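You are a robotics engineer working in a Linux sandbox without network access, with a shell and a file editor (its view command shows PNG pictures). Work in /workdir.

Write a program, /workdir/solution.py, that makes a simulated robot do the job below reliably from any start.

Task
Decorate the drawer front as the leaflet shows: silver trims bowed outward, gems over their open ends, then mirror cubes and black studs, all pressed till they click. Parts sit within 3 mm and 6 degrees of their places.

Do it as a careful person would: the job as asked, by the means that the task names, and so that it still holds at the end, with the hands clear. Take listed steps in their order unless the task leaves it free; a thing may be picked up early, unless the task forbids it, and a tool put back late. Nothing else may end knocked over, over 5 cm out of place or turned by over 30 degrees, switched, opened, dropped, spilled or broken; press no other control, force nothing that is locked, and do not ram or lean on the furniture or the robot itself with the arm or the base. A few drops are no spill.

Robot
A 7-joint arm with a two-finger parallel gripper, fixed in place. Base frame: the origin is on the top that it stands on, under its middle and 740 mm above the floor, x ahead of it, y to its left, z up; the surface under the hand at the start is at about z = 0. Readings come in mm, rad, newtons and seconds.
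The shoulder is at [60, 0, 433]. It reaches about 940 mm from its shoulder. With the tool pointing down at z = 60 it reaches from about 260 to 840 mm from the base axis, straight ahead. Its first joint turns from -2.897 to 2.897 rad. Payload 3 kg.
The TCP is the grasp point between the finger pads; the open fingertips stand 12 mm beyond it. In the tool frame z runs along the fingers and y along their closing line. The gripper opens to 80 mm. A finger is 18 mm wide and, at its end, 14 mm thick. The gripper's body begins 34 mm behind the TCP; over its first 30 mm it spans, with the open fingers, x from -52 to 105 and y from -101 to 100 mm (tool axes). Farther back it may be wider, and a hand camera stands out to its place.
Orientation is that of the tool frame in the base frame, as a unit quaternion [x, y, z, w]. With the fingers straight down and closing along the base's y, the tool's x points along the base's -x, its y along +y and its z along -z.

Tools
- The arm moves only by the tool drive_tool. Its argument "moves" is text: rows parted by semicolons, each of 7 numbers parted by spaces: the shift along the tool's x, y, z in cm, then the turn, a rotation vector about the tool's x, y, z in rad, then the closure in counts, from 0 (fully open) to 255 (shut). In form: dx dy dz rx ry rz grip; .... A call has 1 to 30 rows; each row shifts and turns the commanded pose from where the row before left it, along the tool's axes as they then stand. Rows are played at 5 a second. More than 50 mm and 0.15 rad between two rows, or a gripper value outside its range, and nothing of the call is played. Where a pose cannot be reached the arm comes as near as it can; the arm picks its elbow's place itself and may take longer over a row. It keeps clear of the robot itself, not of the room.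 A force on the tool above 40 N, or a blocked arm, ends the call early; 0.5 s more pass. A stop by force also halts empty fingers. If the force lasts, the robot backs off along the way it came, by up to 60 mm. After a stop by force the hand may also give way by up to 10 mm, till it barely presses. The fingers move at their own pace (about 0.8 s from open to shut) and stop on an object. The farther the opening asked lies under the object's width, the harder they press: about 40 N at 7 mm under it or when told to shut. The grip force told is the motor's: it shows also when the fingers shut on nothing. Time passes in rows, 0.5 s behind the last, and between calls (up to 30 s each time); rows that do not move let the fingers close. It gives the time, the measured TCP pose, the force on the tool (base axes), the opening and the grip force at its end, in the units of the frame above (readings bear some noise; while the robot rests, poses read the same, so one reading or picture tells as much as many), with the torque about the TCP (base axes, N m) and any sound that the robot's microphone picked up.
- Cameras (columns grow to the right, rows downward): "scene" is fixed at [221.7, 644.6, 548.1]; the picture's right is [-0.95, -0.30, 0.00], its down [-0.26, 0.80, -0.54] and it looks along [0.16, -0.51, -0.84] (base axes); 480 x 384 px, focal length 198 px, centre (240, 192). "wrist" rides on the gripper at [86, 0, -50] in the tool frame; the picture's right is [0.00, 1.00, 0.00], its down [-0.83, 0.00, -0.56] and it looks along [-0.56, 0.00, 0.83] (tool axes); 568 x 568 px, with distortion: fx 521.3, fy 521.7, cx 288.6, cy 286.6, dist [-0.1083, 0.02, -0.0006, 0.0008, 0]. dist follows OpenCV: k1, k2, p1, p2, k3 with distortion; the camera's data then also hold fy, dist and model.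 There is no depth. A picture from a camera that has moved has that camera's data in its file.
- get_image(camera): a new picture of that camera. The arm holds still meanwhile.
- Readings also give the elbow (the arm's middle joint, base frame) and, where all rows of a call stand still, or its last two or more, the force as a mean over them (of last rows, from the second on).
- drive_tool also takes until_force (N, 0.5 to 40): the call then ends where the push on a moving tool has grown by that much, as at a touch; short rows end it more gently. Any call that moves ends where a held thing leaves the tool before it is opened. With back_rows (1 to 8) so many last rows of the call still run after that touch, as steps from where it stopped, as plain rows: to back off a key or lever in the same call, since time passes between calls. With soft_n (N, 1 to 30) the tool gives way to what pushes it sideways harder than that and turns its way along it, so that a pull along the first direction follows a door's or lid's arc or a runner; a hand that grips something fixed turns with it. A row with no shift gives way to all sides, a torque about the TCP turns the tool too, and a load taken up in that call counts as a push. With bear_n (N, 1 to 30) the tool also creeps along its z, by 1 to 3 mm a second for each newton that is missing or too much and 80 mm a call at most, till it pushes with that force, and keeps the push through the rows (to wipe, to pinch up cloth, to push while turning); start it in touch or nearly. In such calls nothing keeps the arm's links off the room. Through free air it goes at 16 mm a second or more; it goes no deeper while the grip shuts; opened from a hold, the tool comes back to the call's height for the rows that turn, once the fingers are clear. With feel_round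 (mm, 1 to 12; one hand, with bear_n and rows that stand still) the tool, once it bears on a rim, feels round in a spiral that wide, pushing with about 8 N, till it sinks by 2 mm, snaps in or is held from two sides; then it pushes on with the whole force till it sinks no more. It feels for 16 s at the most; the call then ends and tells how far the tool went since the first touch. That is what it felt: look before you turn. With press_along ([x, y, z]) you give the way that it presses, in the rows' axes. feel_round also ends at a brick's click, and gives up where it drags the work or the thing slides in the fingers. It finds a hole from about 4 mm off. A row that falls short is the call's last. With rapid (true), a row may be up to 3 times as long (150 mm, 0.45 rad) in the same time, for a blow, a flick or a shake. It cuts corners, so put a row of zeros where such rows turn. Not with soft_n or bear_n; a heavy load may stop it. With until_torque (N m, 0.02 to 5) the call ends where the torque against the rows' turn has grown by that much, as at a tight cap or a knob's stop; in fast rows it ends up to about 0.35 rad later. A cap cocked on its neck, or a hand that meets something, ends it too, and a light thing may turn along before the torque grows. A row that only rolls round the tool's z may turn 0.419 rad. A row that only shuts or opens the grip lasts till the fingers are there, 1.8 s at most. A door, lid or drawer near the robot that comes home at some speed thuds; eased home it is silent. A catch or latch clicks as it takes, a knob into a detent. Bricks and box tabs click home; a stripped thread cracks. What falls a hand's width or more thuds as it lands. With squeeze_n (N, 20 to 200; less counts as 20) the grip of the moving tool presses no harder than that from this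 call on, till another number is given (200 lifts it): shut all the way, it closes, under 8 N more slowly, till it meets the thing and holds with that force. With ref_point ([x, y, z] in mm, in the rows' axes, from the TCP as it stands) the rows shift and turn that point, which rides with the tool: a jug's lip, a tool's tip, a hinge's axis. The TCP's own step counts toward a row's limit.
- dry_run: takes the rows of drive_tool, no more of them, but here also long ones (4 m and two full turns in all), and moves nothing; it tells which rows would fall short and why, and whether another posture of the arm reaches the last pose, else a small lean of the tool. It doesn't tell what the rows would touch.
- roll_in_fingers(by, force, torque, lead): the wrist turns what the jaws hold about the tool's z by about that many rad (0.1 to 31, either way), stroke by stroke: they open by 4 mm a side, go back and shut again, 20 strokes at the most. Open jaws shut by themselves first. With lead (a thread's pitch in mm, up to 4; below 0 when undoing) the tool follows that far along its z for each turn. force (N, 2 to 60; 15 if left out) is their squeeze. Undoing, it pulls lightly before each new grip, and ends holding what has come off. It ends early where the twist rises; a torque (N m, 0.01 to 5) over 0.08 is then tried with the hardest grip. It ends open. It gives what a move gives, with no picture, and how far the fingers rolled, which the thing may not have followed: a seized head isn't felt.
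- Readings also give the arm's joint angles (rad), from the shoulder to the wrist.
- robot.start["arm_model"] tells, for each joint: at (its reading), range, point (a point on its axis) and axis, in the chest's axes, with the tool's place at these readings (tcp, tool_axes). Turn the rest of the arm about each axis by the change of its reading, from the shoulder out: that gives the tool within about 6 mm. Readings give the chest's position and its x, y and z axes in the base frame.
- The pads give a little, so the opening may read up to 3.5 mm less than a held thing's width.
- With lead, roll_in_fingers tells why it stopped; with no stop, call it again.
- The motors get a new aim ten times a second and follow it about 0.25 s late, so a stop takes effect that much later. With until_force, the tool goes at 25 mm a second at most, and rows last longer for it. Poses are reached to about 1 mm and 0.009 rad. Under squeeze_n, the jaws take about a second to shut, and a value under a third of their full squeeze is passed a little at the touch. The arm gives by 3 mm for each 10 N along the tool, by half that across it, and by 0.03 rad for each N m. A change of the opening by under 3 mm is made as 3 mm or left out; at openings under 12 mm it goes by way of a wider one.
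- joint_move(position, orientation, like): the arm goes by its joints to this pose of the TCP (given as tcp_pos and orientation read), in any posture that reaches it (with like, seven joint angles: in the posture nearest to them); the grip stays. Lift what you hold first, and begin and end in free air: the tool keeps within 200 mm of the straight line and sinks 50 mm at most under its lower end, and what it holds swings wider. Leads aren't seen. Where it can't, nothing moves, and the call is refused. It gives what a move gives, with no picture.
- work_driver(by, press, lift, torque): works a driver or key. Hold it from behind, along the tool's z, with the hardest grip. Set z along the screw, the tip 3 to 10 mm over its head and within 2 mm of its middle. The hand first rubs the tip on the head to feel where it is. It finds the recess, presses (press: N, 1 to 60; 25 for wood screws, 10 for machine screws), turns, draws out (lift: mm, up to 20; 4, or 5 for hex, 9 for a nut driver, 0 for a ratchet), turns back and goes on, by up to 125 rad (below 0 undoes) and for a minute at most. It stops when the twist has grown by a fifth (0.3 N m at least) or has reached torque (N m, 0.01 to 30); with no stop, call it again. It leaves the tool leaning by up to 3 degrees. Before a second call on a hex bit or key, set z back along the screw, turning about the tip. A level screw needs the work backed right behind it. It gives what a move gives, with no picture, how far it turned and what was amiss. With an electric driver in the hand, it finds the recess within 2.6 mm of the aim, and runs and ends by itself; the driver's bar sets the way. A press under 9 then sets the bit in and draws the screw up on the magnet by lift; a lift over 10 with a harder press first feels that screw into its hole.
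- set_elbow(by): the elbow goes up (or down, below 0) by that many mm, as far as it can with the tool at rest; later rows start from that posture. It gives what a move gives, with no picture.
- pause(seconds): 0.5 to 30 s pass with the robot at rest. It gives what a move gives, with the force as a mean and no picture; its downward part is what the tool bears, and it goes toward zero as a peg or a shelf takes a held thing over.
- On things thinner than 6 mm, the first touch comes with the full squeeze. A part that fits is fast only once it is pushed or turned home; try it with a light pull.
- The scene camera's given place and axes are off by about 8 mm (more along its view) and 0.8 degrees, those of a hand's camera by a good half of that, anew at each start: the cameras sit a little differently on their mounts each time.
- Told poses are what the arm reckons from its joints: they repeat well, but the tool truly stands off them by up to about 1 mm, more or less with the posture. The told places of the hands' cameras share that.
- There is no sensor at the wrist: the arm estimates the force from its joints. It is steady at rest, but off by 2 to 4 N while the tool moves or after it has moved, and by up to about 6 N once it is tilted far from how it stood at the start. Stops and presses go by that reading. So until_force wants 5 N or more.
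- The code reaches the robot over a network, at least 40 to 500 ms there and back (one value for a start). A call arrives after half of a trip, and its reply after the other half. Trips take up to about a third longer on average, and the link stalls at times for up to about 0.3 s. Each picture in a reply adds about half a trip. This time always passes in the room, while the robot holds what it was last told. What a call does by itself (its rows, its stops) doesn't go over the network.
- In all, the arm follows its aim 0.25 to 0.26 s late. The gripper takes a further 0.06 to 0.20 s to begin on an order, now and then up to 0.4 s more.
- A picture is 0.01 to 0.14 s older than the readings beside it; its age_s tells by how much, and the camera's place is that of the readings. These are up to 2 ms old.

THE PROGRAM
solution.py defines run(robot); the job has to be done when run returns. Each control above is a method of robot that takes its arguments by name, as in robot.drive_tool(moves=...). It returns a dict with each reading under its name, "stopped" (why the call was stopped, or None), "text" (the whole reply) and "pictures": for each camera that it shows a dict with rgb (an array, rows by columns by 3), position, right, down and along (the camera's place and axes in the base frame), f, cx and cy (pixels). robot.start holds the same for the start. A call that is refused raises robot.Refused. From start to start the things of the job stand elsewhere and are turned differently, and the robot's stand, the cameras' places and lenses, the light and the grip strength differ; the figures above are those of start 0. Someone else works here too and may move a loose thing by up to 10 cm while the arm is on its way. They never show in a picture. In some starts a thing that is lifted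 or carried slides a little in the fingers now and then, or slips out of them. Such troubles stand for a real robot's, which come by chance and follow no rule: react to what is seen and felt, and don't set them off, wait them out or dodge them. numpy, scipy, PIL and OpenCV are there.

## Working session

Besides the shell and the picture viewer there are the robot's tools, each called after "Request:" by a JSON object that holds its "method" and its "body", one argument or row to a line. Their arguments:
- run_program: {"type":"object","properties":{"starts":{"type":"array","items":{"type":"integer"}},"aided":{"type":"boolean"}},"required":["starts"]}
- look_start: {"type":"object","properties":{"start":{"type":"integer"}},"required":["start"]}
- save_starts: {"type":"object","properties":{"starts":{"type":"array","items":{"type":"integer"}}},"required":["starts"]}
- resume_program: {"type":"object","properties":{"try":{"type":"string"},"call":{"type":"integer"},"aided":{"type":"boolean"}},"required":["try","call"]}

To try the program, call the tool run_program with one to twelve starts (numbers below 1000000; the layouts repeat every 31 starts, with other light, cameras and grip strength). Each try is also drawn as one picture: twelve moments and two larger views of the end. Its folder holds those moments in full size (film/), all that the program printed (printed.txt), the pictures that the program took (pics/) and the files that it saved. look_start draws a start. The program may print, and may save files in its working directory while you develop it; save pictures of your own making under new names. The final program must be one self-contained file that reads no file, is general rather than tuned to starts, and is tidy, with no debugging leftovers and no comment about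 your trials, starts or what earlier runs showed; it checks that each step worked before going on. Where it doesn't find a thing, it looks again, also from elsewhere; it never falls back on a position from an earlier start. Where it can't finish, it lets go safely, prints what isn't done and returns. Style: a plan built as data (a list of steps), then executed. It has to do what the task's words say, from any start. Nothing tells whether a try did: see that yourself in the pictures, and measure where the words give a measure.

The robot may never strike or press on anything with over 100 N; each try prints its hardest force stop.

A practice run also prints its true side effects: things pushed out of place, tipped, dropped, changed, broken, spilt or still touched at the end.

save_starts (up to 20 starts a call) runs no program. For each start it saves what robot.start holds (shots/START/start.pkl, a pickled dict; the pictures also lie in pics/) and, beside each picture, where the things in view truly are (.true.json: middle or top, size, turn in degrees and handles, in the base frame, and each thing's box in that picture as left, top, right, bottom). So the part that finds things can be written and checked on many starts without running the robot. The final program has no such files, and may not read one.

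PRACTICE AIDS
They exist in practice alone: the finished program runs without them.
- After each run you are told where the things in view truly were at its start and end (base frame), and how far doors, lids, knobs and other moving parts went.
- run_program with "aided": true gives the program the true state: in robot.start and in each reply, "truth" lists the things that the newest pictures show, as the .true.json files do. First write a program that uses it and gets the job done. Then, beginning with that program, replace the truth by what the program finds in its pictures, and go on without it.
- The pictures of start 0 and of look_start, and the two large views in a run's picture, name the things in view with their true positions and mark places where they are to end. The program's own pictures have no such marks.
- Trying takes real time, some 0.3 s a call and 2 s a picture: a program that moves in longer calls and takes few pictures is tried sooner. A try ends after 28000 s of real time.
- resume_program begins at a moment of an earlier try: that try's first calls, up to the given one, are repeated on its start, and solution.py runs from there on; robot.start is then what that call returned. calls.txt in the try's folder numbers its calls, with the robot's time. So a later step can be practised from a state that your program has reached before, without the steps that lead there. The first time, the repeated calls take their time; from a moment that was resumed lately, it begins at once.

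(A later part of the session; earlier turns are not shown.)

```bash
cd /workdir && wc -l src/*.py && cat src/10_head.py src/20_kin.py
```

```text
  183 src/10_head.py
  200 src/20_kin.py
  217 src/30_arm.py
  151 src/40_vision.py
  284 src/50_parts.py
  185 src/60_plan.py
  450 src/70_job.py
 1670 total
"""Decorate the drawer front: trims, gems, mirror cubes and black studs, each pressed till it clicks.

Lengths are in mm, angles in degrees, forces in N. A pose is a 4 x 4 matrix in the base frame.
A part's frame has its origin under its middle. The drawer's frame lies on the table under the
drawer's middle, with x along the drawer and y toward the leaflet.
"""
import contextlib
import copy
import functools
import itertools
import re
from dataclasses import dataclass, replace

import cv2
import numpy as np
from scipy import ndimage, optimize
from scipy.spatial.transform import Rotation


class Trouble(Exception):
    """A step did not work out, but may be tried again."""


class DeadEnd(Exception):
    """The job cannot go on."""


# ---------------------------------------------------------------- geometry

UP = np.array([0.0, 0.0, 1.0])


def pose(x=0.0, y=0.0, z=0.0, yaw=0.0, pitch=0.0):
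    out = np.eye(4)
    out[:3, :3] = Rotation.from_euler("ZY", [yaw, pitch], degrees=True).as_matrix()
    out[:3, 3] = x, y, z
    return out


def hand_pose(point, yaw, lean):
    """The fingers point down at this point; a positive lean raises the camera's side."""
    return pose(*point, yaw, 180 + lean)


def shifted(frame, by):
    out = frame.copy()
    out[:3, 3] += by
    return out


def placed(frame, points):
    return np.asarray(points, float) @ frame[:3, :3].T + frame[:3, 3]


def local(frame, points):
    return (np.asarray(points, float) - frame[:3, 3]) @ frame[:3, :3]


def yaw_of(frame):
    return np.degrees(np.arctan2(frame[1, 0], frame[0, 0]))


def apart(a, b):
    """The level distance between two poses."""
    return np.linalg.norm(a[:2, 3] - b[:2, 3])


def dot(a, b):
    return (a * b).sum(-1)


def ring(radius, z, x=0.0, y=0.0, count=20):
    angle = np.arange(count) * 2 * np.pi / count
    return np.stack([x + radius * np.cos(angle), y + radius * np.sin(angle), np.full(count, z)], 1)


def square(half, z, x=0.0, y=0.0):
    return np.array([[x + a * half, y + b * half, z] for a, b in ((1, 1), (-1, 1), (-1, -1), (1, -1))])


def block(x0, x1, y0, y1, z0, z1):
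    return np.array(list(itertools.product((x0, x1), (y0, y1), (z0, z1))), float)


def lattice(xs, ys, zs):
    return np.array(list(itertools.product(xs, ys, zs)), float)


def grid_points(frame, xs, ys):
    x, y = np.meshgrid(xs, ys)
    return placed(frame, np.stack([x, y, 0 * x], -1))


def within(x, y, box, margin=0):
    return (x > box[0] - margin) & (x < box[1] + margin) & (y > box[2] - margin) & (y < box[3] + margin)


# ---------------------------------------------------------------- the things of the job

BOARD_TOP, SEAT, PEG_TOP = 10.0, 26.0, 38.0
BOARD = (-435, 435, -120, 210)
DRAWER = (-225, 225, -80.5, 80.5)
SIGNS = (1, -1)

TRIM_PLACES = [pose(179.4, 0, SEAT, 0), pose(-179.4, 0, SEAT, 180)]
GEM_PLACES = [pose(162.8 * a, 64.4 * b, SEAT) for a in SIGNS for b in SIGNS]
INNER_CUBE_PLACES = [pose(12.7 * a, 0, SEAT) for a in SIGNS]
OUTER_CUBE_PLACES = [pose(0, 25.4 * b, SEAT) for b in SIGNS]
STUD_PLACES = [pose(80 * a, 0, SEAT) for a in SIGNS]


def round_peg(x, y, radius, top_radius):
    return np.vstack([ring(radius, SEAT, x, y), ring(radius, 35, x, y), ring(top_radius, PEG_TOP, x, y)])


def square_peg(x, y):
    return np.vstack([square(4, SEAT, x, y), square(4, 35, x, y), square(2.85, PEG_TOP, x, y)])


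WOODEN_PEGS = ([round_peg(179.4 * a, 0, 11.2, 9.4) for a in SIGNS]
               + [round_peg(171.8 * a, 36.05 * b, 10.3, 9.4) for a in SIGNS for b in SIGNS]
               + [square_peg(*place[:2, 3]) for place in INNER_CUBE_PLACES + OUTER_CUBE_PLACES])
METAL_PINS = [round_peg(*place[:2, 3], 3.6, 2.5) for place in GEM_PLACES + STUD_PLACES]
FIXTURES = ([block(*BOARD, 0, BOARD_TOP), block(-435, 435, 198, 210, 0, 26), block(*DRAWER, 0, SEAT),
             block(-238, 238, -31, 31, 0, 22), block(640, 1200, -600, 420, 0, 150)]
            + [block(80 * a, 142 * a, -93, 93, 0, 22) for a in SIGNS] + WOODEN_PEGS + METAL_PINS)
PLATE = (-200, 148, -133, 218)   # the robot stands on it, above the table
ROBOT_PLATE = block(*PLATE, 68, 100)

LOBES = [(0.0, -11.8), (10.2, 5.9), (-10.2, 5.9)]


def trim_edge(side, z, ys):
    return np.stack([np.sqrt(90 ** 2 - ys ** 2) - 90 + 13.5 * side, ys, np.full(len(ys), z)], 1)


def trim_solids():
    cuts = np.linspace(-50.3, 50.3, 9)
    return [np.vstack([trim_edge(side, z, cuts[i:i + 2]) for side in SIGNS for z in (0, 24)]) for i in range(8)]


@dataclass(frozen=True, eq=False)
class Kind:
    name: str
    solids: list      # convex pieces, as corner points
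    height: float
    turns: tuple      # the turns that leave it looking the same
    grasps: list      # (grasp point, the hand's yaw, the width between the fingers) in its frame


TRIM = Kind("trim", trim_solids(), 24, (0,),
            [(placed(pose(-90, yaw=arc), (90, 0, 17)), arc + yaw, 28)
             for arc in (0, 10, -10, 19, -19) for yaw in (90, 270)])
GEM = Kind("gem", [np.vstack([ring(13.5, 0), ring(13.5, 24.5)])]
           + [np.vstack([ring(10, 25, *lobe), ring(10, 26, *lobe), ring(5.5, 30, *lobe)]) for lobe in LOBES],
           31, (0, 120, 240),
           [(placed(pose(yaw=turn), point), turn + yaw, width)
            for point, width in (((0, 5.9, 25.5), 40), ((0, 0, 5), 27))
            for turn in (0, 120, 240) for yaw in (90, 270)])
CUBE = Kind("cube", [block(-12.3, 12.3, -12.3, 12.3, 0, 24.5)], 24.5, (0, 90, 180, 270),
            [((0, 0, z), yaw, 24.6) for z in (22, 3) for yaw in (0, 90, 180, 270)])
STUD = Kind("stud", [np.vstack([ring(10, 0), ring(10, 13), ring(5.5, 18)])], 18, tuple(range(0, 360, 30)),
            [((0, 0, z), yaw, 20) for z in (14, 4) for yaw in range(0, 360, 30)])


@dataclass(eq=False)
class Part:
    kind: Kind
    pose: np.ndarray

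    def solids(self):
        return [placed(self.pose, solid) for solid in self.kind.solids]

    def middle(self):
        return placed(self.pose, (0, 0, self.kind.height / 2))

    def rest(self):
        """Its pose if it lay as it does, but on a level top with its middle over the origin."""
        return shifted(self.pose, -np.r_[self.middle()[:2], np.vstack(self.solids())[:, 2].min()])

    def upright(self):
        return self.pose[2, 2] > 0.9


# ---------------------------------------------------------------- the arm's shape and the room it has

SHOULDER = np.array([60.0, 0.0, 433.0])
UPPER_ARM, ELBOW_OFFSET, FOREARM, WRIST_OFFSET, HAND = 316.0, 82.5, 384.0, 88.0, 207.0
JOINT_LIMITS = np.array([[-2.862, 2.862], [-1.728, 1.728], [-2.862, 2.862], [0.105, 3.037],
                         [-2.862, 2.862], [-0.576, 3.124], [-3.648, 2.077]])
CAMERA_PLACE, CAMERA_AXIS = np.array([86.0, 0.0, -50.0]), np.array([-0.562, 0.0, 0.827])
CAMERA_DOWN_LEAN = 34


def inverse(frame, samples=240):
    """Joint angles (rad) that put the TCP at this pose, for many angles of the last joint."""
    q7 = np.linspace(*JOINT_LIMITS[6], samples)
    x, y, z, tcp = frame[:3].T
    side = np.outer(-np.cos(q7), x) + np.outer(np.sin(q7), y)
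    wrist = tcp - HAND * z - WRIST_OFFSET * side - SHOULDER
    along, across = UPPER_ARM * FOREARM - ELBOW_OFFSET ** 2, ELBOW_OFFSET * (UPPER_ARM + FOREARM)

    def angle(a, b, axis):
        return np.arctan2(dot(np.cross(a, b), axis), dot(a, b))

    with np.errstate(invalid="ignore"):
        stretch = (dot(wrist, wrist) - UPPER_ARM ** 2 - FOREARM ** 2 - 2 * ELBOW_OFFSET ** 2) / 2
        q4 = np.arctan2(across, along) + np.arccos(stretch / np.hypot(along, across))
        ahead = FOREARM + UPPER_ARM * np.cos(q4) + ELBOW_OFFSET * np.sin(q4)
        aside = -ELBOW_OFFSET - UPPER_ARM * np.sin(q4) + ELBOW_OFFSET * np.cos(q4)
        spread = np.arccos(ahead / np.hypot(dot(wrist, side), dot(wrist, z)))
        q6 = (np.arctan2(dot(wrist, side), dot(wrist, z)) + np.stack([spread, -spread]) + 1.5) % (2 * np.pi) - 1.5
        fore = np.cos(q6)[..., None] * z + np.sin(q6)[..., None] * side
        normal = (wrist - ahead[:, None] * fore) / aside[:, None]
        upper = np.cos(q4)[:, None] * fore - np.sin(q4)[:, None] * normal
        q1, q2 = np.arctan2(upper[..., 1], upper[..., 0]), np.arccos(upper[..., 2])
    axis2, axis4 = np.stack([-np.sin(q1), np.cos(q1), 0 * q1], -1), np.cross(fore, normal)
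    q3, q5 = angle(axis2, axis4, upper), angle(axis4, np.cross(side, z), fore)
    joints = np.stack(np.broadcast_arrays(q1, q2, q3, q4, q5, q6, q7), -1).reshape(-1, 7)
    mirrored = joints * [1, -1, 1, 1, 1, 1, 1]
    mirrored[:, [0, 2]] -= np.pi * np.sign(mirrored[:, [0, 2]])
    joints = np.vstack([joints, mirrored])
    return joints[limit_margin(joints) > 0.08]


def limit_margin(joints):
    return np.minimum(joints - JOINT_LIMITS[:, 0], JOINT_LIMITS[:, 1] - joints).min(-1)


class Body:
    """The arm in several postures: the TCP's poses, and balls that enclose the links."""

    def __init__(self, joints):
        cos, sin = np.cos(joints.T)[..., None], np.sin(joints.T)[..., None]
        out = cos[0] * [1, 0, 0] + sin[0] * [0, 1, 0]
        axis2, upper = np.cross(UP, out), sin[1] * out + cos[1] * UP
        axis4 = cos[2] * axis2 + sin[2] * np.cross(upper, axis2)
        bend = np.cross(axis4, upper)
        elbow, fore = SHOULDER + UPPER_ARM * upper + ELBOW_OFFSET * bend, cos[3] * upper + sin[3] * bend
        wrist = elbow + FOREARM * fore - ELBOW_OFFSET * np.cross(axis4, fore)
        axis6 = cos[4] * axis4 + sin[4] * np.cross(fore, axis4)
        swing = np.cross(axis6, fore)
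        z, side = cos[5] * fore + sin[5] * swing, sin[5] * fore - cos[5] * swing
        x, y = sin[6] * axis6 - cos[6] * side, sin[6] * side + cos[6] * axis6
        tcp = wrist + WRIST_OFFSET * side + HAND * z
        self.frames = np.tile(np.eye(4), (len(joints), 1, 1))
        self.frames[:, :3] = np.stack([x, y, z, tcp], -1)
        trunk = [(SHOULDER + 75 * a * axis2, 60) for a in SIGNS] + [(SHOULDER + d * upper, 60) for d in (120, 190)]
        elbow = [(elbow + 60 * a * axis4, 58) for a in SIGNS] + [(wrist - d * fore, 60) for d in (324, 270)]
        links = [(wrist - 210 * fore + 20 * axis6, 60), (wrist - 130 * fore + 80 * axis6, 35),
                 (wrist - 65 * fore + 85 * axis6, 35), (wrist + 70 * axis6, 58), (wrist, 55),
                 (tcp - 232 * z, 52), (tcp - 190 * z, 52), (tcp - 135 * z, 46)]
        hand = ([(tcp - 122 * z - 62 * y, 28), (tcp - 60 * z + 92 * x, 19), (tcp - 72 * z - 36 * x, 21)]
                + [(tcp - back * z + wide * y, 28) for back in (60, 85) for wide in (-76, -38, 0, 38, 76)])
        self.trunk, self.links = self.pack(trunk), self.pack(elbow + links)
        self.lower, self.whole = self.pack(links + hand), self.pack(elbow + links + hand)

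    @staticmethod
    def pack(balls):
        return np.stack([centre for centre, _ in balls], 1), np.array([radius for _, radius in balls], float)

    def own_room(self):
        """How far the arm stays from itself and from its stand."""
        centres, radii = self.whole
        stand = [((60, 0, 100), SHOULDER, 84), ((-20, -20, 100), (60, 20, 170), 72),
                 (ROBOT_PLATE.min(0), ROBOT_PLATE.max(0), 0), ((-164, 173, 100), (-164, 173, 2000), 30)]
        gaps = [(np.linalg.norm(centres - np.clip(centres, low, high), axis=-1) - radii - thick).min(1)
                for low, high, thick in stand]
        (centres, radii), (trunk, trunk_radii) = self.lower, self.trunk
        between = np.linalg.norm(centres[:, :, None] - trunk[:, None], axis=-1) - radii[:, None] - trunk_radii
        return np.minimum.reduce(gaps + [between.min((1, 2))])


@functools.cache
def finger_points(opening):
    """Points on the fingers, in the tool frame."""
    levels = []
    for z in np.linspace(12, -34, 13):
        half, thick = np.interp(z, (-34, 12), (11, 9)), np.interp(z, (-34, -8, 12), (27, 17, 14))
        offsets = opening / 2 + np.linspace(0, thick, 6)
        levels.append(lattice(np.linspace(-half, half, 7), np.r_[offsets, -offsets], [z]))
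    return np.vstack(levels)


PALM_POINTS = np.vstack([lattice(np.linspace(-22, 22, 5), np.linspace(-101, 101, 21), [-34]),
                         lattice([-32, 32], np.linspace(-101, 101, 21), [-50, -75, -100]),
                         lattice([-52, -40], [-16, 0, 16], [-55, -70, -85]),
                         lattice([75], [-14, 0, 14], [-57]), lattice([96], [-14, 0, 14], [-42]),
                         lattice([108], [-14, 0, 14], [-62])])


class Relief:
    """How high things stand, on a grid of millimetres over the table."""

    CORNER, SHAPE = np.array([-400, -900]), (2000, 1600)

    def __init__(self, solids):
        self.heights = np.zeros(self.SHAPE, np.uint8)
        for solid in sorted(solids, key=lambda points: points[:, 2].max()):
            outline = cv2.convexHull(np.round((solid[:, :2] - self.CORNER) * 16).astype(np.int32))
            cv2.fillConvexPoly(self.heights, outline, int(round(solid[:, 2].max())), shift=4)
        self.widened = {}

    def gap(self, points, margin):
        """How high the points are above everything within the margin around them."""
        if margin not in self.widened:
            shape = cv2.MORPH_ELLIPSE if margin < 6 else cv2.MORPH_RECT
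            self.widened[margin] = cv2.dilate(self.heights, cv2.getStructuringElement(shape, (2 * margin + 1,) * 2))
        cells = np.clip(np.round(points[..., :2] - self.CORNER).astype(int), 0, np.array(self.SHAPE[::-1]) - 1)
        return points[..., 2] - self.widened[margin][cells[..., 1], cells[..., 0]]

    def shortfall(self, frame, opening):
        """How much higher the hand, opened that far, would have to be to stay clear at this pose."""
        return max(0, 1.5 - self.gap(placed(frame, finger_points(opening)), 1).min(),
                   6 - self.gap(placed(frame, PALM_POINTS), 8).min())


class World:
    """What the program knows of the room."""

    def __init__(self):
        self.drawer = None
        self.loose, self.fitted = [], []
        self.failures, self.blocked = [], []   # hand poses that did not work out, postures in which the arm was stopped

    def changed(self, part, *instead):
        """The same world with a loose part taken away, or replaced."""
        world = copy.copy(self)
        world.loose = [other for other in self.loose if other is not part] + list(instead)
        return world

    def mistrust(self, frame):
        """The extra cost of a hand pose that is like those that failed."""
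        return 3 * sum(apart(frame, other) < 12 and frame[:3, 0] @ other[:3, 0] > 0.99 for other in self.failures)

    def relief(self):
        solids = [ROBOT_PLATE]
        if self.drawer is not None:
            solids += [placed(self.drawer, solid) for solid in FIXTURES]
        for part in self.loose + self.fitted:
            solids += part.solids()
        return Relief(solids)

    def room(self, body):
        """How much room the arm has to spare toward the table, the leaflet, the wall and the shelf on it."""
        centres, radii = body.links
        floor = (centres[..., 2] - radii).min(1) - 55
        centres, radii = body.whole
        if self.drawer is None:   # the wall may be on any side
            x, y, z = 1000, np.linalg.norm(centres[..., :2] - SHOULDER[:2], axis=-1) - 200, centres[..., 2]
        else:
            x, y, z = local(self.drawer, centres).transpose(2, 0, 1)
        leaflet = np.maximum(np.maximum((219 + 0.5 * z - y) * 0.89, z - 270), abs(x - 50) - 280)
        shelf = np.hypot(np.maximum(0, 82 - y), np.maximum(0, 758 - z))
        return np.minimum(floor, (np.minimum.reduce([leaflet, 405 - y, shelf]) - radii).min(1) - 12)

    def postures(self, frame):
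        """The postures in which the arm is clear at this pose, and how strained each one is."""
        joints = inverse(frame)
        joints = joints[(joints[:, 5] < 2.3) & (joints[:, 3] > 0.6)]
        palm = placed(frame, PALM_POINTS)
        off_base = np.linalg.norm(palm - np.clip(palm, (60, 0, 100), SHOULDER), axis=1).min() - 96
        if not len(joints) or off_base < 0:
            return joints[:0], np.zeros(0)
        body = Body(joints)
        own, room = body.own_room(), self.room(body)
        strain = (0.4 * joints[:, 2] ** 2 + 0.4 * joints[:, 4] ** 2 + 0.04 * np.maximum(0, 30 - own)
                  + 0.01 * np.maximum(0, 30 - room) + 4 * np.maximum(0, 0.3 - limit_margin(joints))
                  + np.maximum(0, 1.1 - joints[:, 3]) + 0.2 * max(0, 12 - off_base))
        clear = (own > 8) & (room > 0)
        return joints[clear], strain[clear]

    def strain(self, *frames):
        """The strain of the easiest posture that serves all these nearby poses."""
        joints, strain = self.postures(frames[0])
        for frame in frames[1:]:
            if not len(joints):
                break
            others, other_strain = self.postures(frame)
            near = abs(joints[:, None] - others).max(-1) < 0.45
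            strain = np.maximum(strain, np.where(near, other_strain, np.inf).min(1, initial=np.inf))
        return strain.min(initial=np.inf)
```

```bash
cd /workdir && cat src/30_arm.py src/40_vision.py
```

```text
# ---------------------------------------------------------------- moving the arm

OPEN, SHUT = 80.0, 0.0
NO_LOAD = np.zeros((0, 3))


def stand_off(frame):
    """The same pose, a little higher and farther from the robot's base."""
    outward = (frame[:3, 3] - SHOULDER) * (1, 1, 0)
    return shifted(frame, 40 * (outward / np.linalg.norm(outward) + UP))


class Arm:
    """The robot's controls, in terms of poses."""

    def __init__(self, robot, world):
        self.robot, self.world = robot, world
        self.reply = robot.start
        self.aim, self.opening = self.pose, OPEN
        self.load, self.load_width = NO_LOAD, 0.0   # the held part's points in the tool frame, and its width
        self.clicks = 0

    @property
    def pose(self):
        frame = pose(*self.reply["tcp_pos"])
        frame[:3, :3] = Rotation.from_quat(self.reply["orientation"]).as_matrix()
        return frame

    @property
    def joints(self):
        return np.array(self.reply["joint angles"], float)

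    @property
    def force(self):
        return np.array(self.reply["ft_force"], float)

    @property
    def width(self):
        return self.reply["grip_width"]

    def call(self, control, **arguments):
        """Use a control, keep its readings, count the clicks that are heard and watch the hold."""
        reply = getattr(self.robot, control)(**arguments)
        if "tcp_pos" in reply:
            self.reply = reply
        heard = " ".join(line for line in reply["text"].splitlines() if line.startswith("heard"))
        self.clicks += ("snap" in heard or "click" in heard) - ("pop" in heard)   # a pop is a catch letting go
        if len(self.load) and (self.width < self.load_width - 4 or "left the tool" in str(reply.get("stopped"))):
            self.aim, self.load = self.pose, NO_LOAD
            raise Trouble("the part slipped out of the fingers")
        return reply

    def go(self, goal=None, step=40.0, opening=None, still=0, **options):
        """Move in a straight line, so many mm a row, then stand for some rows. False if stopped."""
        goal = self.aim if goal is None else goal
        self.opening = self.opening if opening is None else opening
        shift = goal[:3, 3] - self.aim[:3, 3]
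        turn = Rotation.from_matrix(self.aim[:3, :3].T @ goal[:3, :3]).as_rotvec()
        count = int(np.ceil(max(np.linalg.norm(shift) / step, np.linalg.norm(turn) / 0.12) - 1e-6))
        rows = []
        for i in range(count):
            axes = self.aim[:3, :3] @ Rotation.from_rotvec(turn * i / count).as_matrix()
            rows.append([*(shift @ axes / count / 10), *(turn / count)])
        rows += [[0] * 6] * (still if count else max(still, 1))
        grip = int(round(255 * (1 - np.clip(self.opening, SHUT, OPEN) / OPEN)))
        lines = [" ".join(f"{value:.5f}" for value in row) + f" {grip}" for row in rows]
        for first in range(0, len(lines), 30):
            if self.call("drive_tool", moves=";".join(lines[first:first + 30]), **options)["stopped"]:
                self.aim = self.pose
                return False
        self.aim = goal
        return True

    def reaches(self, goal):
        """Whether a straight move gets to this point from the arm's present posture."""
        shift = local(self.aim, goal[:3, 3]) / 10
        reply = self.robot.dry_run(moves=" ".join(f"{value:.4f}" for value in shift) + " 0 0 0 255")
        return all(float(miss) < 1.5 for miss in re.findall(r"short by ([\d.]+) mm", reply["text"]))

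    def open(self, opening):
        """Set the fingers' opening, with the arm at rest."""
        if opening != self.opening:
            self.go(opening=opening)

    def settle(self):
        """Make up for how far the arm stands off its aim."""
        aim = self.aim
        miss = aim[:3, 3] - self.pose[:3, 3]
        if 0.35 < np.linalg.norm(miss[:2]) < 3:
            self.go(shifted(aim, miss * (1, 1, 0)))
            self.aim = aim

    def travel(self, goal, onward=None):
        """Go through free air to the goal; a cramped start or end is left or entered in a straight line."""
        def arrive():
            return self.swing_to(goal, onward) or (self.swing_to(stand_off(goal), goal) and self.go(goal, step=12))

        if not self.persist(arrive):
            raise Trouble("the arm finds no way to where it has to go")

    def persist(self, move):
        """Try a move; where the arm is too cramped for it, back out a little and try again."""
        return move() or any(self.back_out() and move() for _ in range(3))

    def swing_to(self, goal, onward=None):
        """Go to the goal by the joints, in a posture that also suits the onward pose. False if there is no way."""
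        relief = self.world.relief()
        joints, cost = self.world.postures(goal)
        if onward is not None:
            others, other_cost = self.world.postures(onward)
            jumps = abs(joints[:, None] - others).max(-1)
            cost = cost + (other_cost + 4 * jumps).min(1, initial=100)
        cost = cost + 0.02 * ((joints - self.joints) ** 2).sum(1)
        for _ in range(4):
            if not np.isfinite(cost).any():
                break
            end = joints[cost.argmin()]
            cost[abs(joints - end).max(1) < 0.25] = np.inf
            for route in self.routes(end, relief):
                try:
                    for via in route[:-1]:
                        self.swing(Body(via[None]).frames[0], via)
                    self.swing(goal, end)
                    return True
                except self.robot.Refused:
                    continue
        return False

    def swing(self, goal, joints):
        """One move by the joints. If something stops the arm, it goes back and shuns that posture from then on."""
        def move(frame, like):
            reply = self.call("joint_move", position=frame[:3, 3].tolist(), like=like.tolist(),
                              orientation=Rotation.from_matrix(frame[:3, :3]).as_quat().tolist())
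            self.aim = self.pose if reply["stopped"] else frame
            return reply["stopped"]

        start = self.pose, self.joints
        stopped = move(goal, joints)
        if stopped:
            self.world.blocked.append(self.joints)
            move(*start)
            raise Trouble(f"the arm was stopped on its way: {stopped}")

    def routes(self, end, relief):
        """Lists of postures that lead to the end: low and direct, else by way of raised postures."""
        def hub(joints):
            x, y = Body(joints[None]).frames[0, :2, 3] - SHOULDER[:2]
            return np.array([np.arctan2(y, x), -0.3, 0, 2.5, 0, 0.95, joints[6]])

        for raised in (False, True):
            stops = [self.joints, hub(self.joints), hub(end), end] if raised else [self.joints, end]
            legs = [self.route(a, b, relief, 3) for a, b in zip(stops, stops[1:])]
            if all(legs):
                yield sum(legs, [])

    def route(self, start, end, relief, depth):
        """Postures that lead from start to end; a way that is not clear is split in the middle."""
        if self.clear(start, end, relief):
            return [end]
        middle = (start + end) / 2
        frames = Body(np.array([start, middle, end])).frames
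        level = max(frames[1, 2, 3], frames[[0, 2], 2, 3].mean())
        for rise in (8, 50, 140) if depth else ():
            via = shifted(frames[1], UP * (level + rise - frames[1, 2, 3]))
            joints, strain = self.world.postures(via)
            if len(joints):
                via = joints[(((joints - middle) ** 2).sum(1) + 0.1 * strain).argmin()]
                if abs(via - middle).max() < 0.8 and self.clear(via, via, relief):
                    first = self.route(start, via, relief, depth - 1)
                    second = first and self.route(via, end, relief, depth - 1)
                    if second:
                        return first + second
        return None

    def clear(self, start, end, relief):
        """Whether the arm and its load stay clear while the joints turn evenly from start to end."""
        path = np.linspace(start, end, 3 + int(abs(end - start).max() / 0.04))
        for blocked in self.world.blocked:
            distance = abs(path - blocked)[:, :6].max(1)
            if distance.min() < min(0.2, distance[0] - 0.01):
                return False
        body = Body(path)
        points = np.vstack([lattice([-10, 10], [-55, -30, 0, 30, 55], [12]), PALM_POINTS[::2], self.load])
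        points = points @ body.frames[:, :3, :3].transpose(0, 2, 1) + body.frames[:, None, :3, 3]
        spare = np.stack([body.own_room() - 6, self.world.room(body) + 2, relief.gap(points, 12).min(1) - 12])
        if (spare < np.minimum(0, spare[:, :1] - 1)).any() or (spare[:, -1] < -6).any():
            return False
        tcp = body.frames[:, :3, 3]
        astray = np.linalg.norm(tcp - np.linspace(tcp[0], tcp[-1], len(tcp)), axis=1).max()
        return astray < 150 and tcp[:, 2].min() > tcp[[0, -1], 2].min() - 35

    def view_poses(self, point, distance, yaws, leans):
        """Hand poses from which the camera looks at the point, the handiest first."""
        relief, found = self.world.relief(), []
        for rank, lean in enumerate(leans):
            for yaw in yaws:
                frame = hand_pose((0, 0, 0), yaw, lean)
                eye = point - frame[:3, :3] @ CAMERA_AXIS * distance
                frame[:3, 3] = eye - frame[:3, :3] @ CAMERA_PLACE
                joints, strain = self.world.postures(frame)
                if len(joints) and relief.gap(np.linspace(point + 40 * UP, eye, 20), 8).min() > 0:
                    cost = strain + 0.03 * ((joints - self.joints) ** 2).sum(1)
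                    found.append((cost.min() + 0.5 * rank, frame))
            if any(cost < 0.5 * rank + 0.8 for cost, _ in found):
                break
        return [frame for _, frame in sorted(found, key=lambda entry: entry[0])]

    def aim_camera(self, point, distance, yaws=range(0, 360, 20), leans=(34, 46, 22, 58, 10, 0)):
        """Bring the camera that far from the point, looking at it. False if there is no way."""
        frames = self.view_poses(np.asarray(point, float), distance, yaws, leans)[:4]
        return bool(frames) and self.persist(lambda: any(self.swing_to(frame) for frame in frames))

    def back_out(self):
        """Rise a little, away from the base. False if the arm has no room for that."""
        goal = stand_off(self.aim)
        return len(self.world.postures(goal)[0]) > 0 and self.go(goal, step=12)

# ---------------------------------------------------------------- seeing the drawer

class Picture:
    """A picture with its camera's data. `mount` corrects the camera's told place."""

    def __init__(self, data, mount=np.eye(4)):
        self.rgb, self.mount = np.asarray(data["rgb"], np.float32), mount
        self.told = np.eye(4)
        self.told[:3] = np.stack([data[key] for key in ("right", "down", "along", "position")], 1)
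        self.focal = np.array([data["f"], data.get("fy", data["f"])])
        self.centre = np.array([data["cx"], data["cy"]])
        self.distortion = data.get("dist", np.zeros(5))

    def eye(self):
        return (self.told @ self.mount)[:3, 3]

    def pixels(self, points, mount=None):
        """Where points appear; those far out of view are put outside the picture."""
        seen = local(self.told @ (self.mount if mount is None else mount), points)
        x, y = np.moveaxis(seen[..., :2] / np.maximum(seen[..., 2:], 1), -1, 0)
        k1, k2, p1, p2 = self.distortion[:4]
        r2 = x * x + y * y
        radial = 1 + k1 * r2 + k2 * r2 * r2
        bent = np.stack([x * radial + 2 * p1 * x * y + p2 * (r2 + 2 * x * x),
                         y * radial + 2 * p2 * x * y + p1 * (r2 + 2 * y * y)], -1)
        return np.where(seen[..., 2:] > 1, bent * self.focal + self.centre, -1e4)

    def shows(self, pixels):
        """Whether pixels lie in the picture, clear of the corners that the open fingers hide."""
        u, v = np.moveaxis(pixels / self.rgb.shape[1::-1], -1, 0)
        return (abs(u - 0.5) < 0.495) & (abs(v - 0.5) < 0.495) & ((v < 0.75) | (abs(u - 0.5) < 0.27))

    def from_above(self, frame, xs, ys):
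        """The picture redrawn on a grid in the frame's level plane, and which cells it shows."""
        pixels = np.float32(self.pixels(grid_points(frame, xs, ys)))
        image = cv2.remap(self.rgb, pixels, None, cv2.INTER_LINEAR, borderMode=cv2.BORDER_REPLICATE)
        return image, self.shows(pixels)


def best_match(field, pattern):
    """The best score of a pattern on a larger field, and the column and row of its corner there."""
    _, score, _, corner = cv2.minMaxLoc(cv2.matchTemplate(np.float32(field), np.float32(pattern), cv2.TM_CCORR))
    return score, np.array(corner)


def find_board(pictures):
    """The drawer's rough pose, from the green around it, or None."""
    step = 6
    xs, ys = np.arange(-500, 1300, step), np.arange(-1000, 1300, step)
    votes, views = 0, 0
    for picture in pictures:
        image, shown = picture.from_above(pose(z=BOARD_TOP + 4), xs, ys)
        red, green, blue = np.moveaxis(image, -1, 0)
        votes = votes + shown * np.where((green > 1.02 * red + 1) & (green > 1.04 * blue + 1), 1.0, -0.4)
        views = views + shown
    evidence = (votes / np.maximum(views, 1)).astype(np.float32)
    span = np.arange(-540, 541, step)
    grid = grid_points(pose(), span, span)

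    def match(yaw):
        x, y, _ = np.moveaxis(local(pose(yaw=yaw), grid), -1, 0)
        felt = within(x, y, BOARD, -6) & ~within(x, y, DRAWER)
        pattern = np.where(felt, 1, -1.0 * within(x, y, BOARD, 50)) / felt.sum()
        score, (column, row) = best_match(evidence, pattern)
        return score, yaw, xs[column] - span[0], ys[row] - span[0]

    rough = max(map(match, range(0, 360, 4)))[1]
    score, yaw, x, y = max(map(match, rough + np.arange(-3, 3.1, 0.5)))
    return pose(x, y, 0, yaw) if score > 0.45 else None


def woodiness(picture):
    """High where the picture is orange, near zero where it is white, grey or black."""
    brightness = picture.rgb.sum(-1)
    white = np.median(picture.rgb[brightness >= np.percentile(brightness, 75)], 0)
    red, _, blue = np.moveaxis(picture.rgb / white, -1, 0)
    return cv2.GaussianBlur(red - blue, (0, 0), 0.7)


def peg_offset(picture, wood, pegs, reach):
    """How many pixels from their expected places the pegs appear."""
    pattern = np.zeros(wood.shape, np.float32)
    for peg in pegs:
        cv2.fillConvexPoly(pattern, cv2.convexHull(picture.pixels(peg).round().astype(np.int32)), 1)
    pattern -= cv2.GaussianBlur(pattern, (0, 0), 8)
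    return best_match(np.pad(wood, reach), pattern)[1] - reach


def outline_edges(picture, image, solid, reach, offset=0, least=0.02):
    """Points on a convex solid's outline, their outward normals and where the image drops there."""
    corners = picture.pixels(solid) + offset
    first = cv2.convexHull(corners.astype(np.float32), returnPoints=False)[:, 0]
    second = np.roll(first, -1)
    sides = corners[second] - corners[first]
    lengths = np.linalg.norm(sides, axis=1)
    ends = np.r_[0, np.cumsum(lengths)]
    walk = np.arange(0, ends[-1], 3.0)
    side = np.searchsorted(ends, walk, "right") - 1
    share = ((walk - ends[side]) / lengths[side])[:, None]
    points = solid[first[side]] * (1 - share) + solid[second[side]] * share
    expected = corners[first[side]] + share * sides[side]
    normals = sides[side][:, ::-1] * [1, -1] / lengths[side, None]
    normals *= np.sign(dot(normals, expected - corners.mean(0)))[:, None]
    steps = np.arange(-reach, reach + 0.1, 0.5)
    probes = expected[:, None] + steps[:, None] * normals[:, None]
    drop = -2 * np.gradient(ndimage.map_coordinates(image, [probes[..., 1], probes[..., 0]], order=1), axis=1)
    best = np.clip(drop.argmax(1), 1, len(steps) - 2)
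    before, peak, after = (drop[np.arange(len(best)), best + i] for i in (-1, 0, 1))
    fine = steps[best] + 0.5 * np.clip((before - after) / (2 * (before - 2 * peak + after) - 1e-9), -1, 1)
    return tuple(values[peak > least] for values in (points, normals, expected + fine[:, None] * normals))


def small_motion(values):
    """A pose from a shift in mm and a rotation vector in hundredths of a rad."""
    motion = pose(*values[:3])
    motion[:3, :3] = Rotation.from_rotvec(np.asarray(values[3:]) / 100).as_matrix()
    return motion


def calibrate(pictures, drawer):
    """The drawer's pose and the camera's mount that best explain the pegs' outlines, or None."""
    woods = [woodiness(picture) for picture in pictures]
    values = np.zeros(9)

    def unpack(values):
        return drawer @ pose(values[0], values[1], 0, values[2]), small_motion(values[3:])

    for reach in (5, 5, 3, 2.5):
        frame, mount = unpack(values)
        edges = []
        for picture, wood in zip(pictures, woods):
            picture.mount = mount
            pegs = [placed(frame, peg) for peg in WOODEN_PEGS]
            pegs = [peg for peg in pegs if picture.shows(picture.pixels(peg)).all()]
            offset = peg_offset(picture, wood, pegs, 50) if reach > 3 else 0
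            for peg in pegs:
                points, normals, seen = outline_edges(picture, wood, peg, reach, offset)
                edges.append((picture, local(frame, points), normals, seen))

        def misses(values):
            frame, mount = unpack(values)
            return np.concatenate([dot(picture.pixels(placed(frame, points), mount) - seen, normals)
                                   for picture, points, normals, seen in edges] + [0.3 * values])

        if sum(len(points) for _, points, _, _ in edges) < 60 * len(pictures):
            return None
        fit = optimize.least_squares(misses, values, loss="soft_l1", f_scale=0.7, max_nfev=20)
        values = fit.x
    return unpack(values) if np.median(abs(fit.fun)) < 1.0 else None
```

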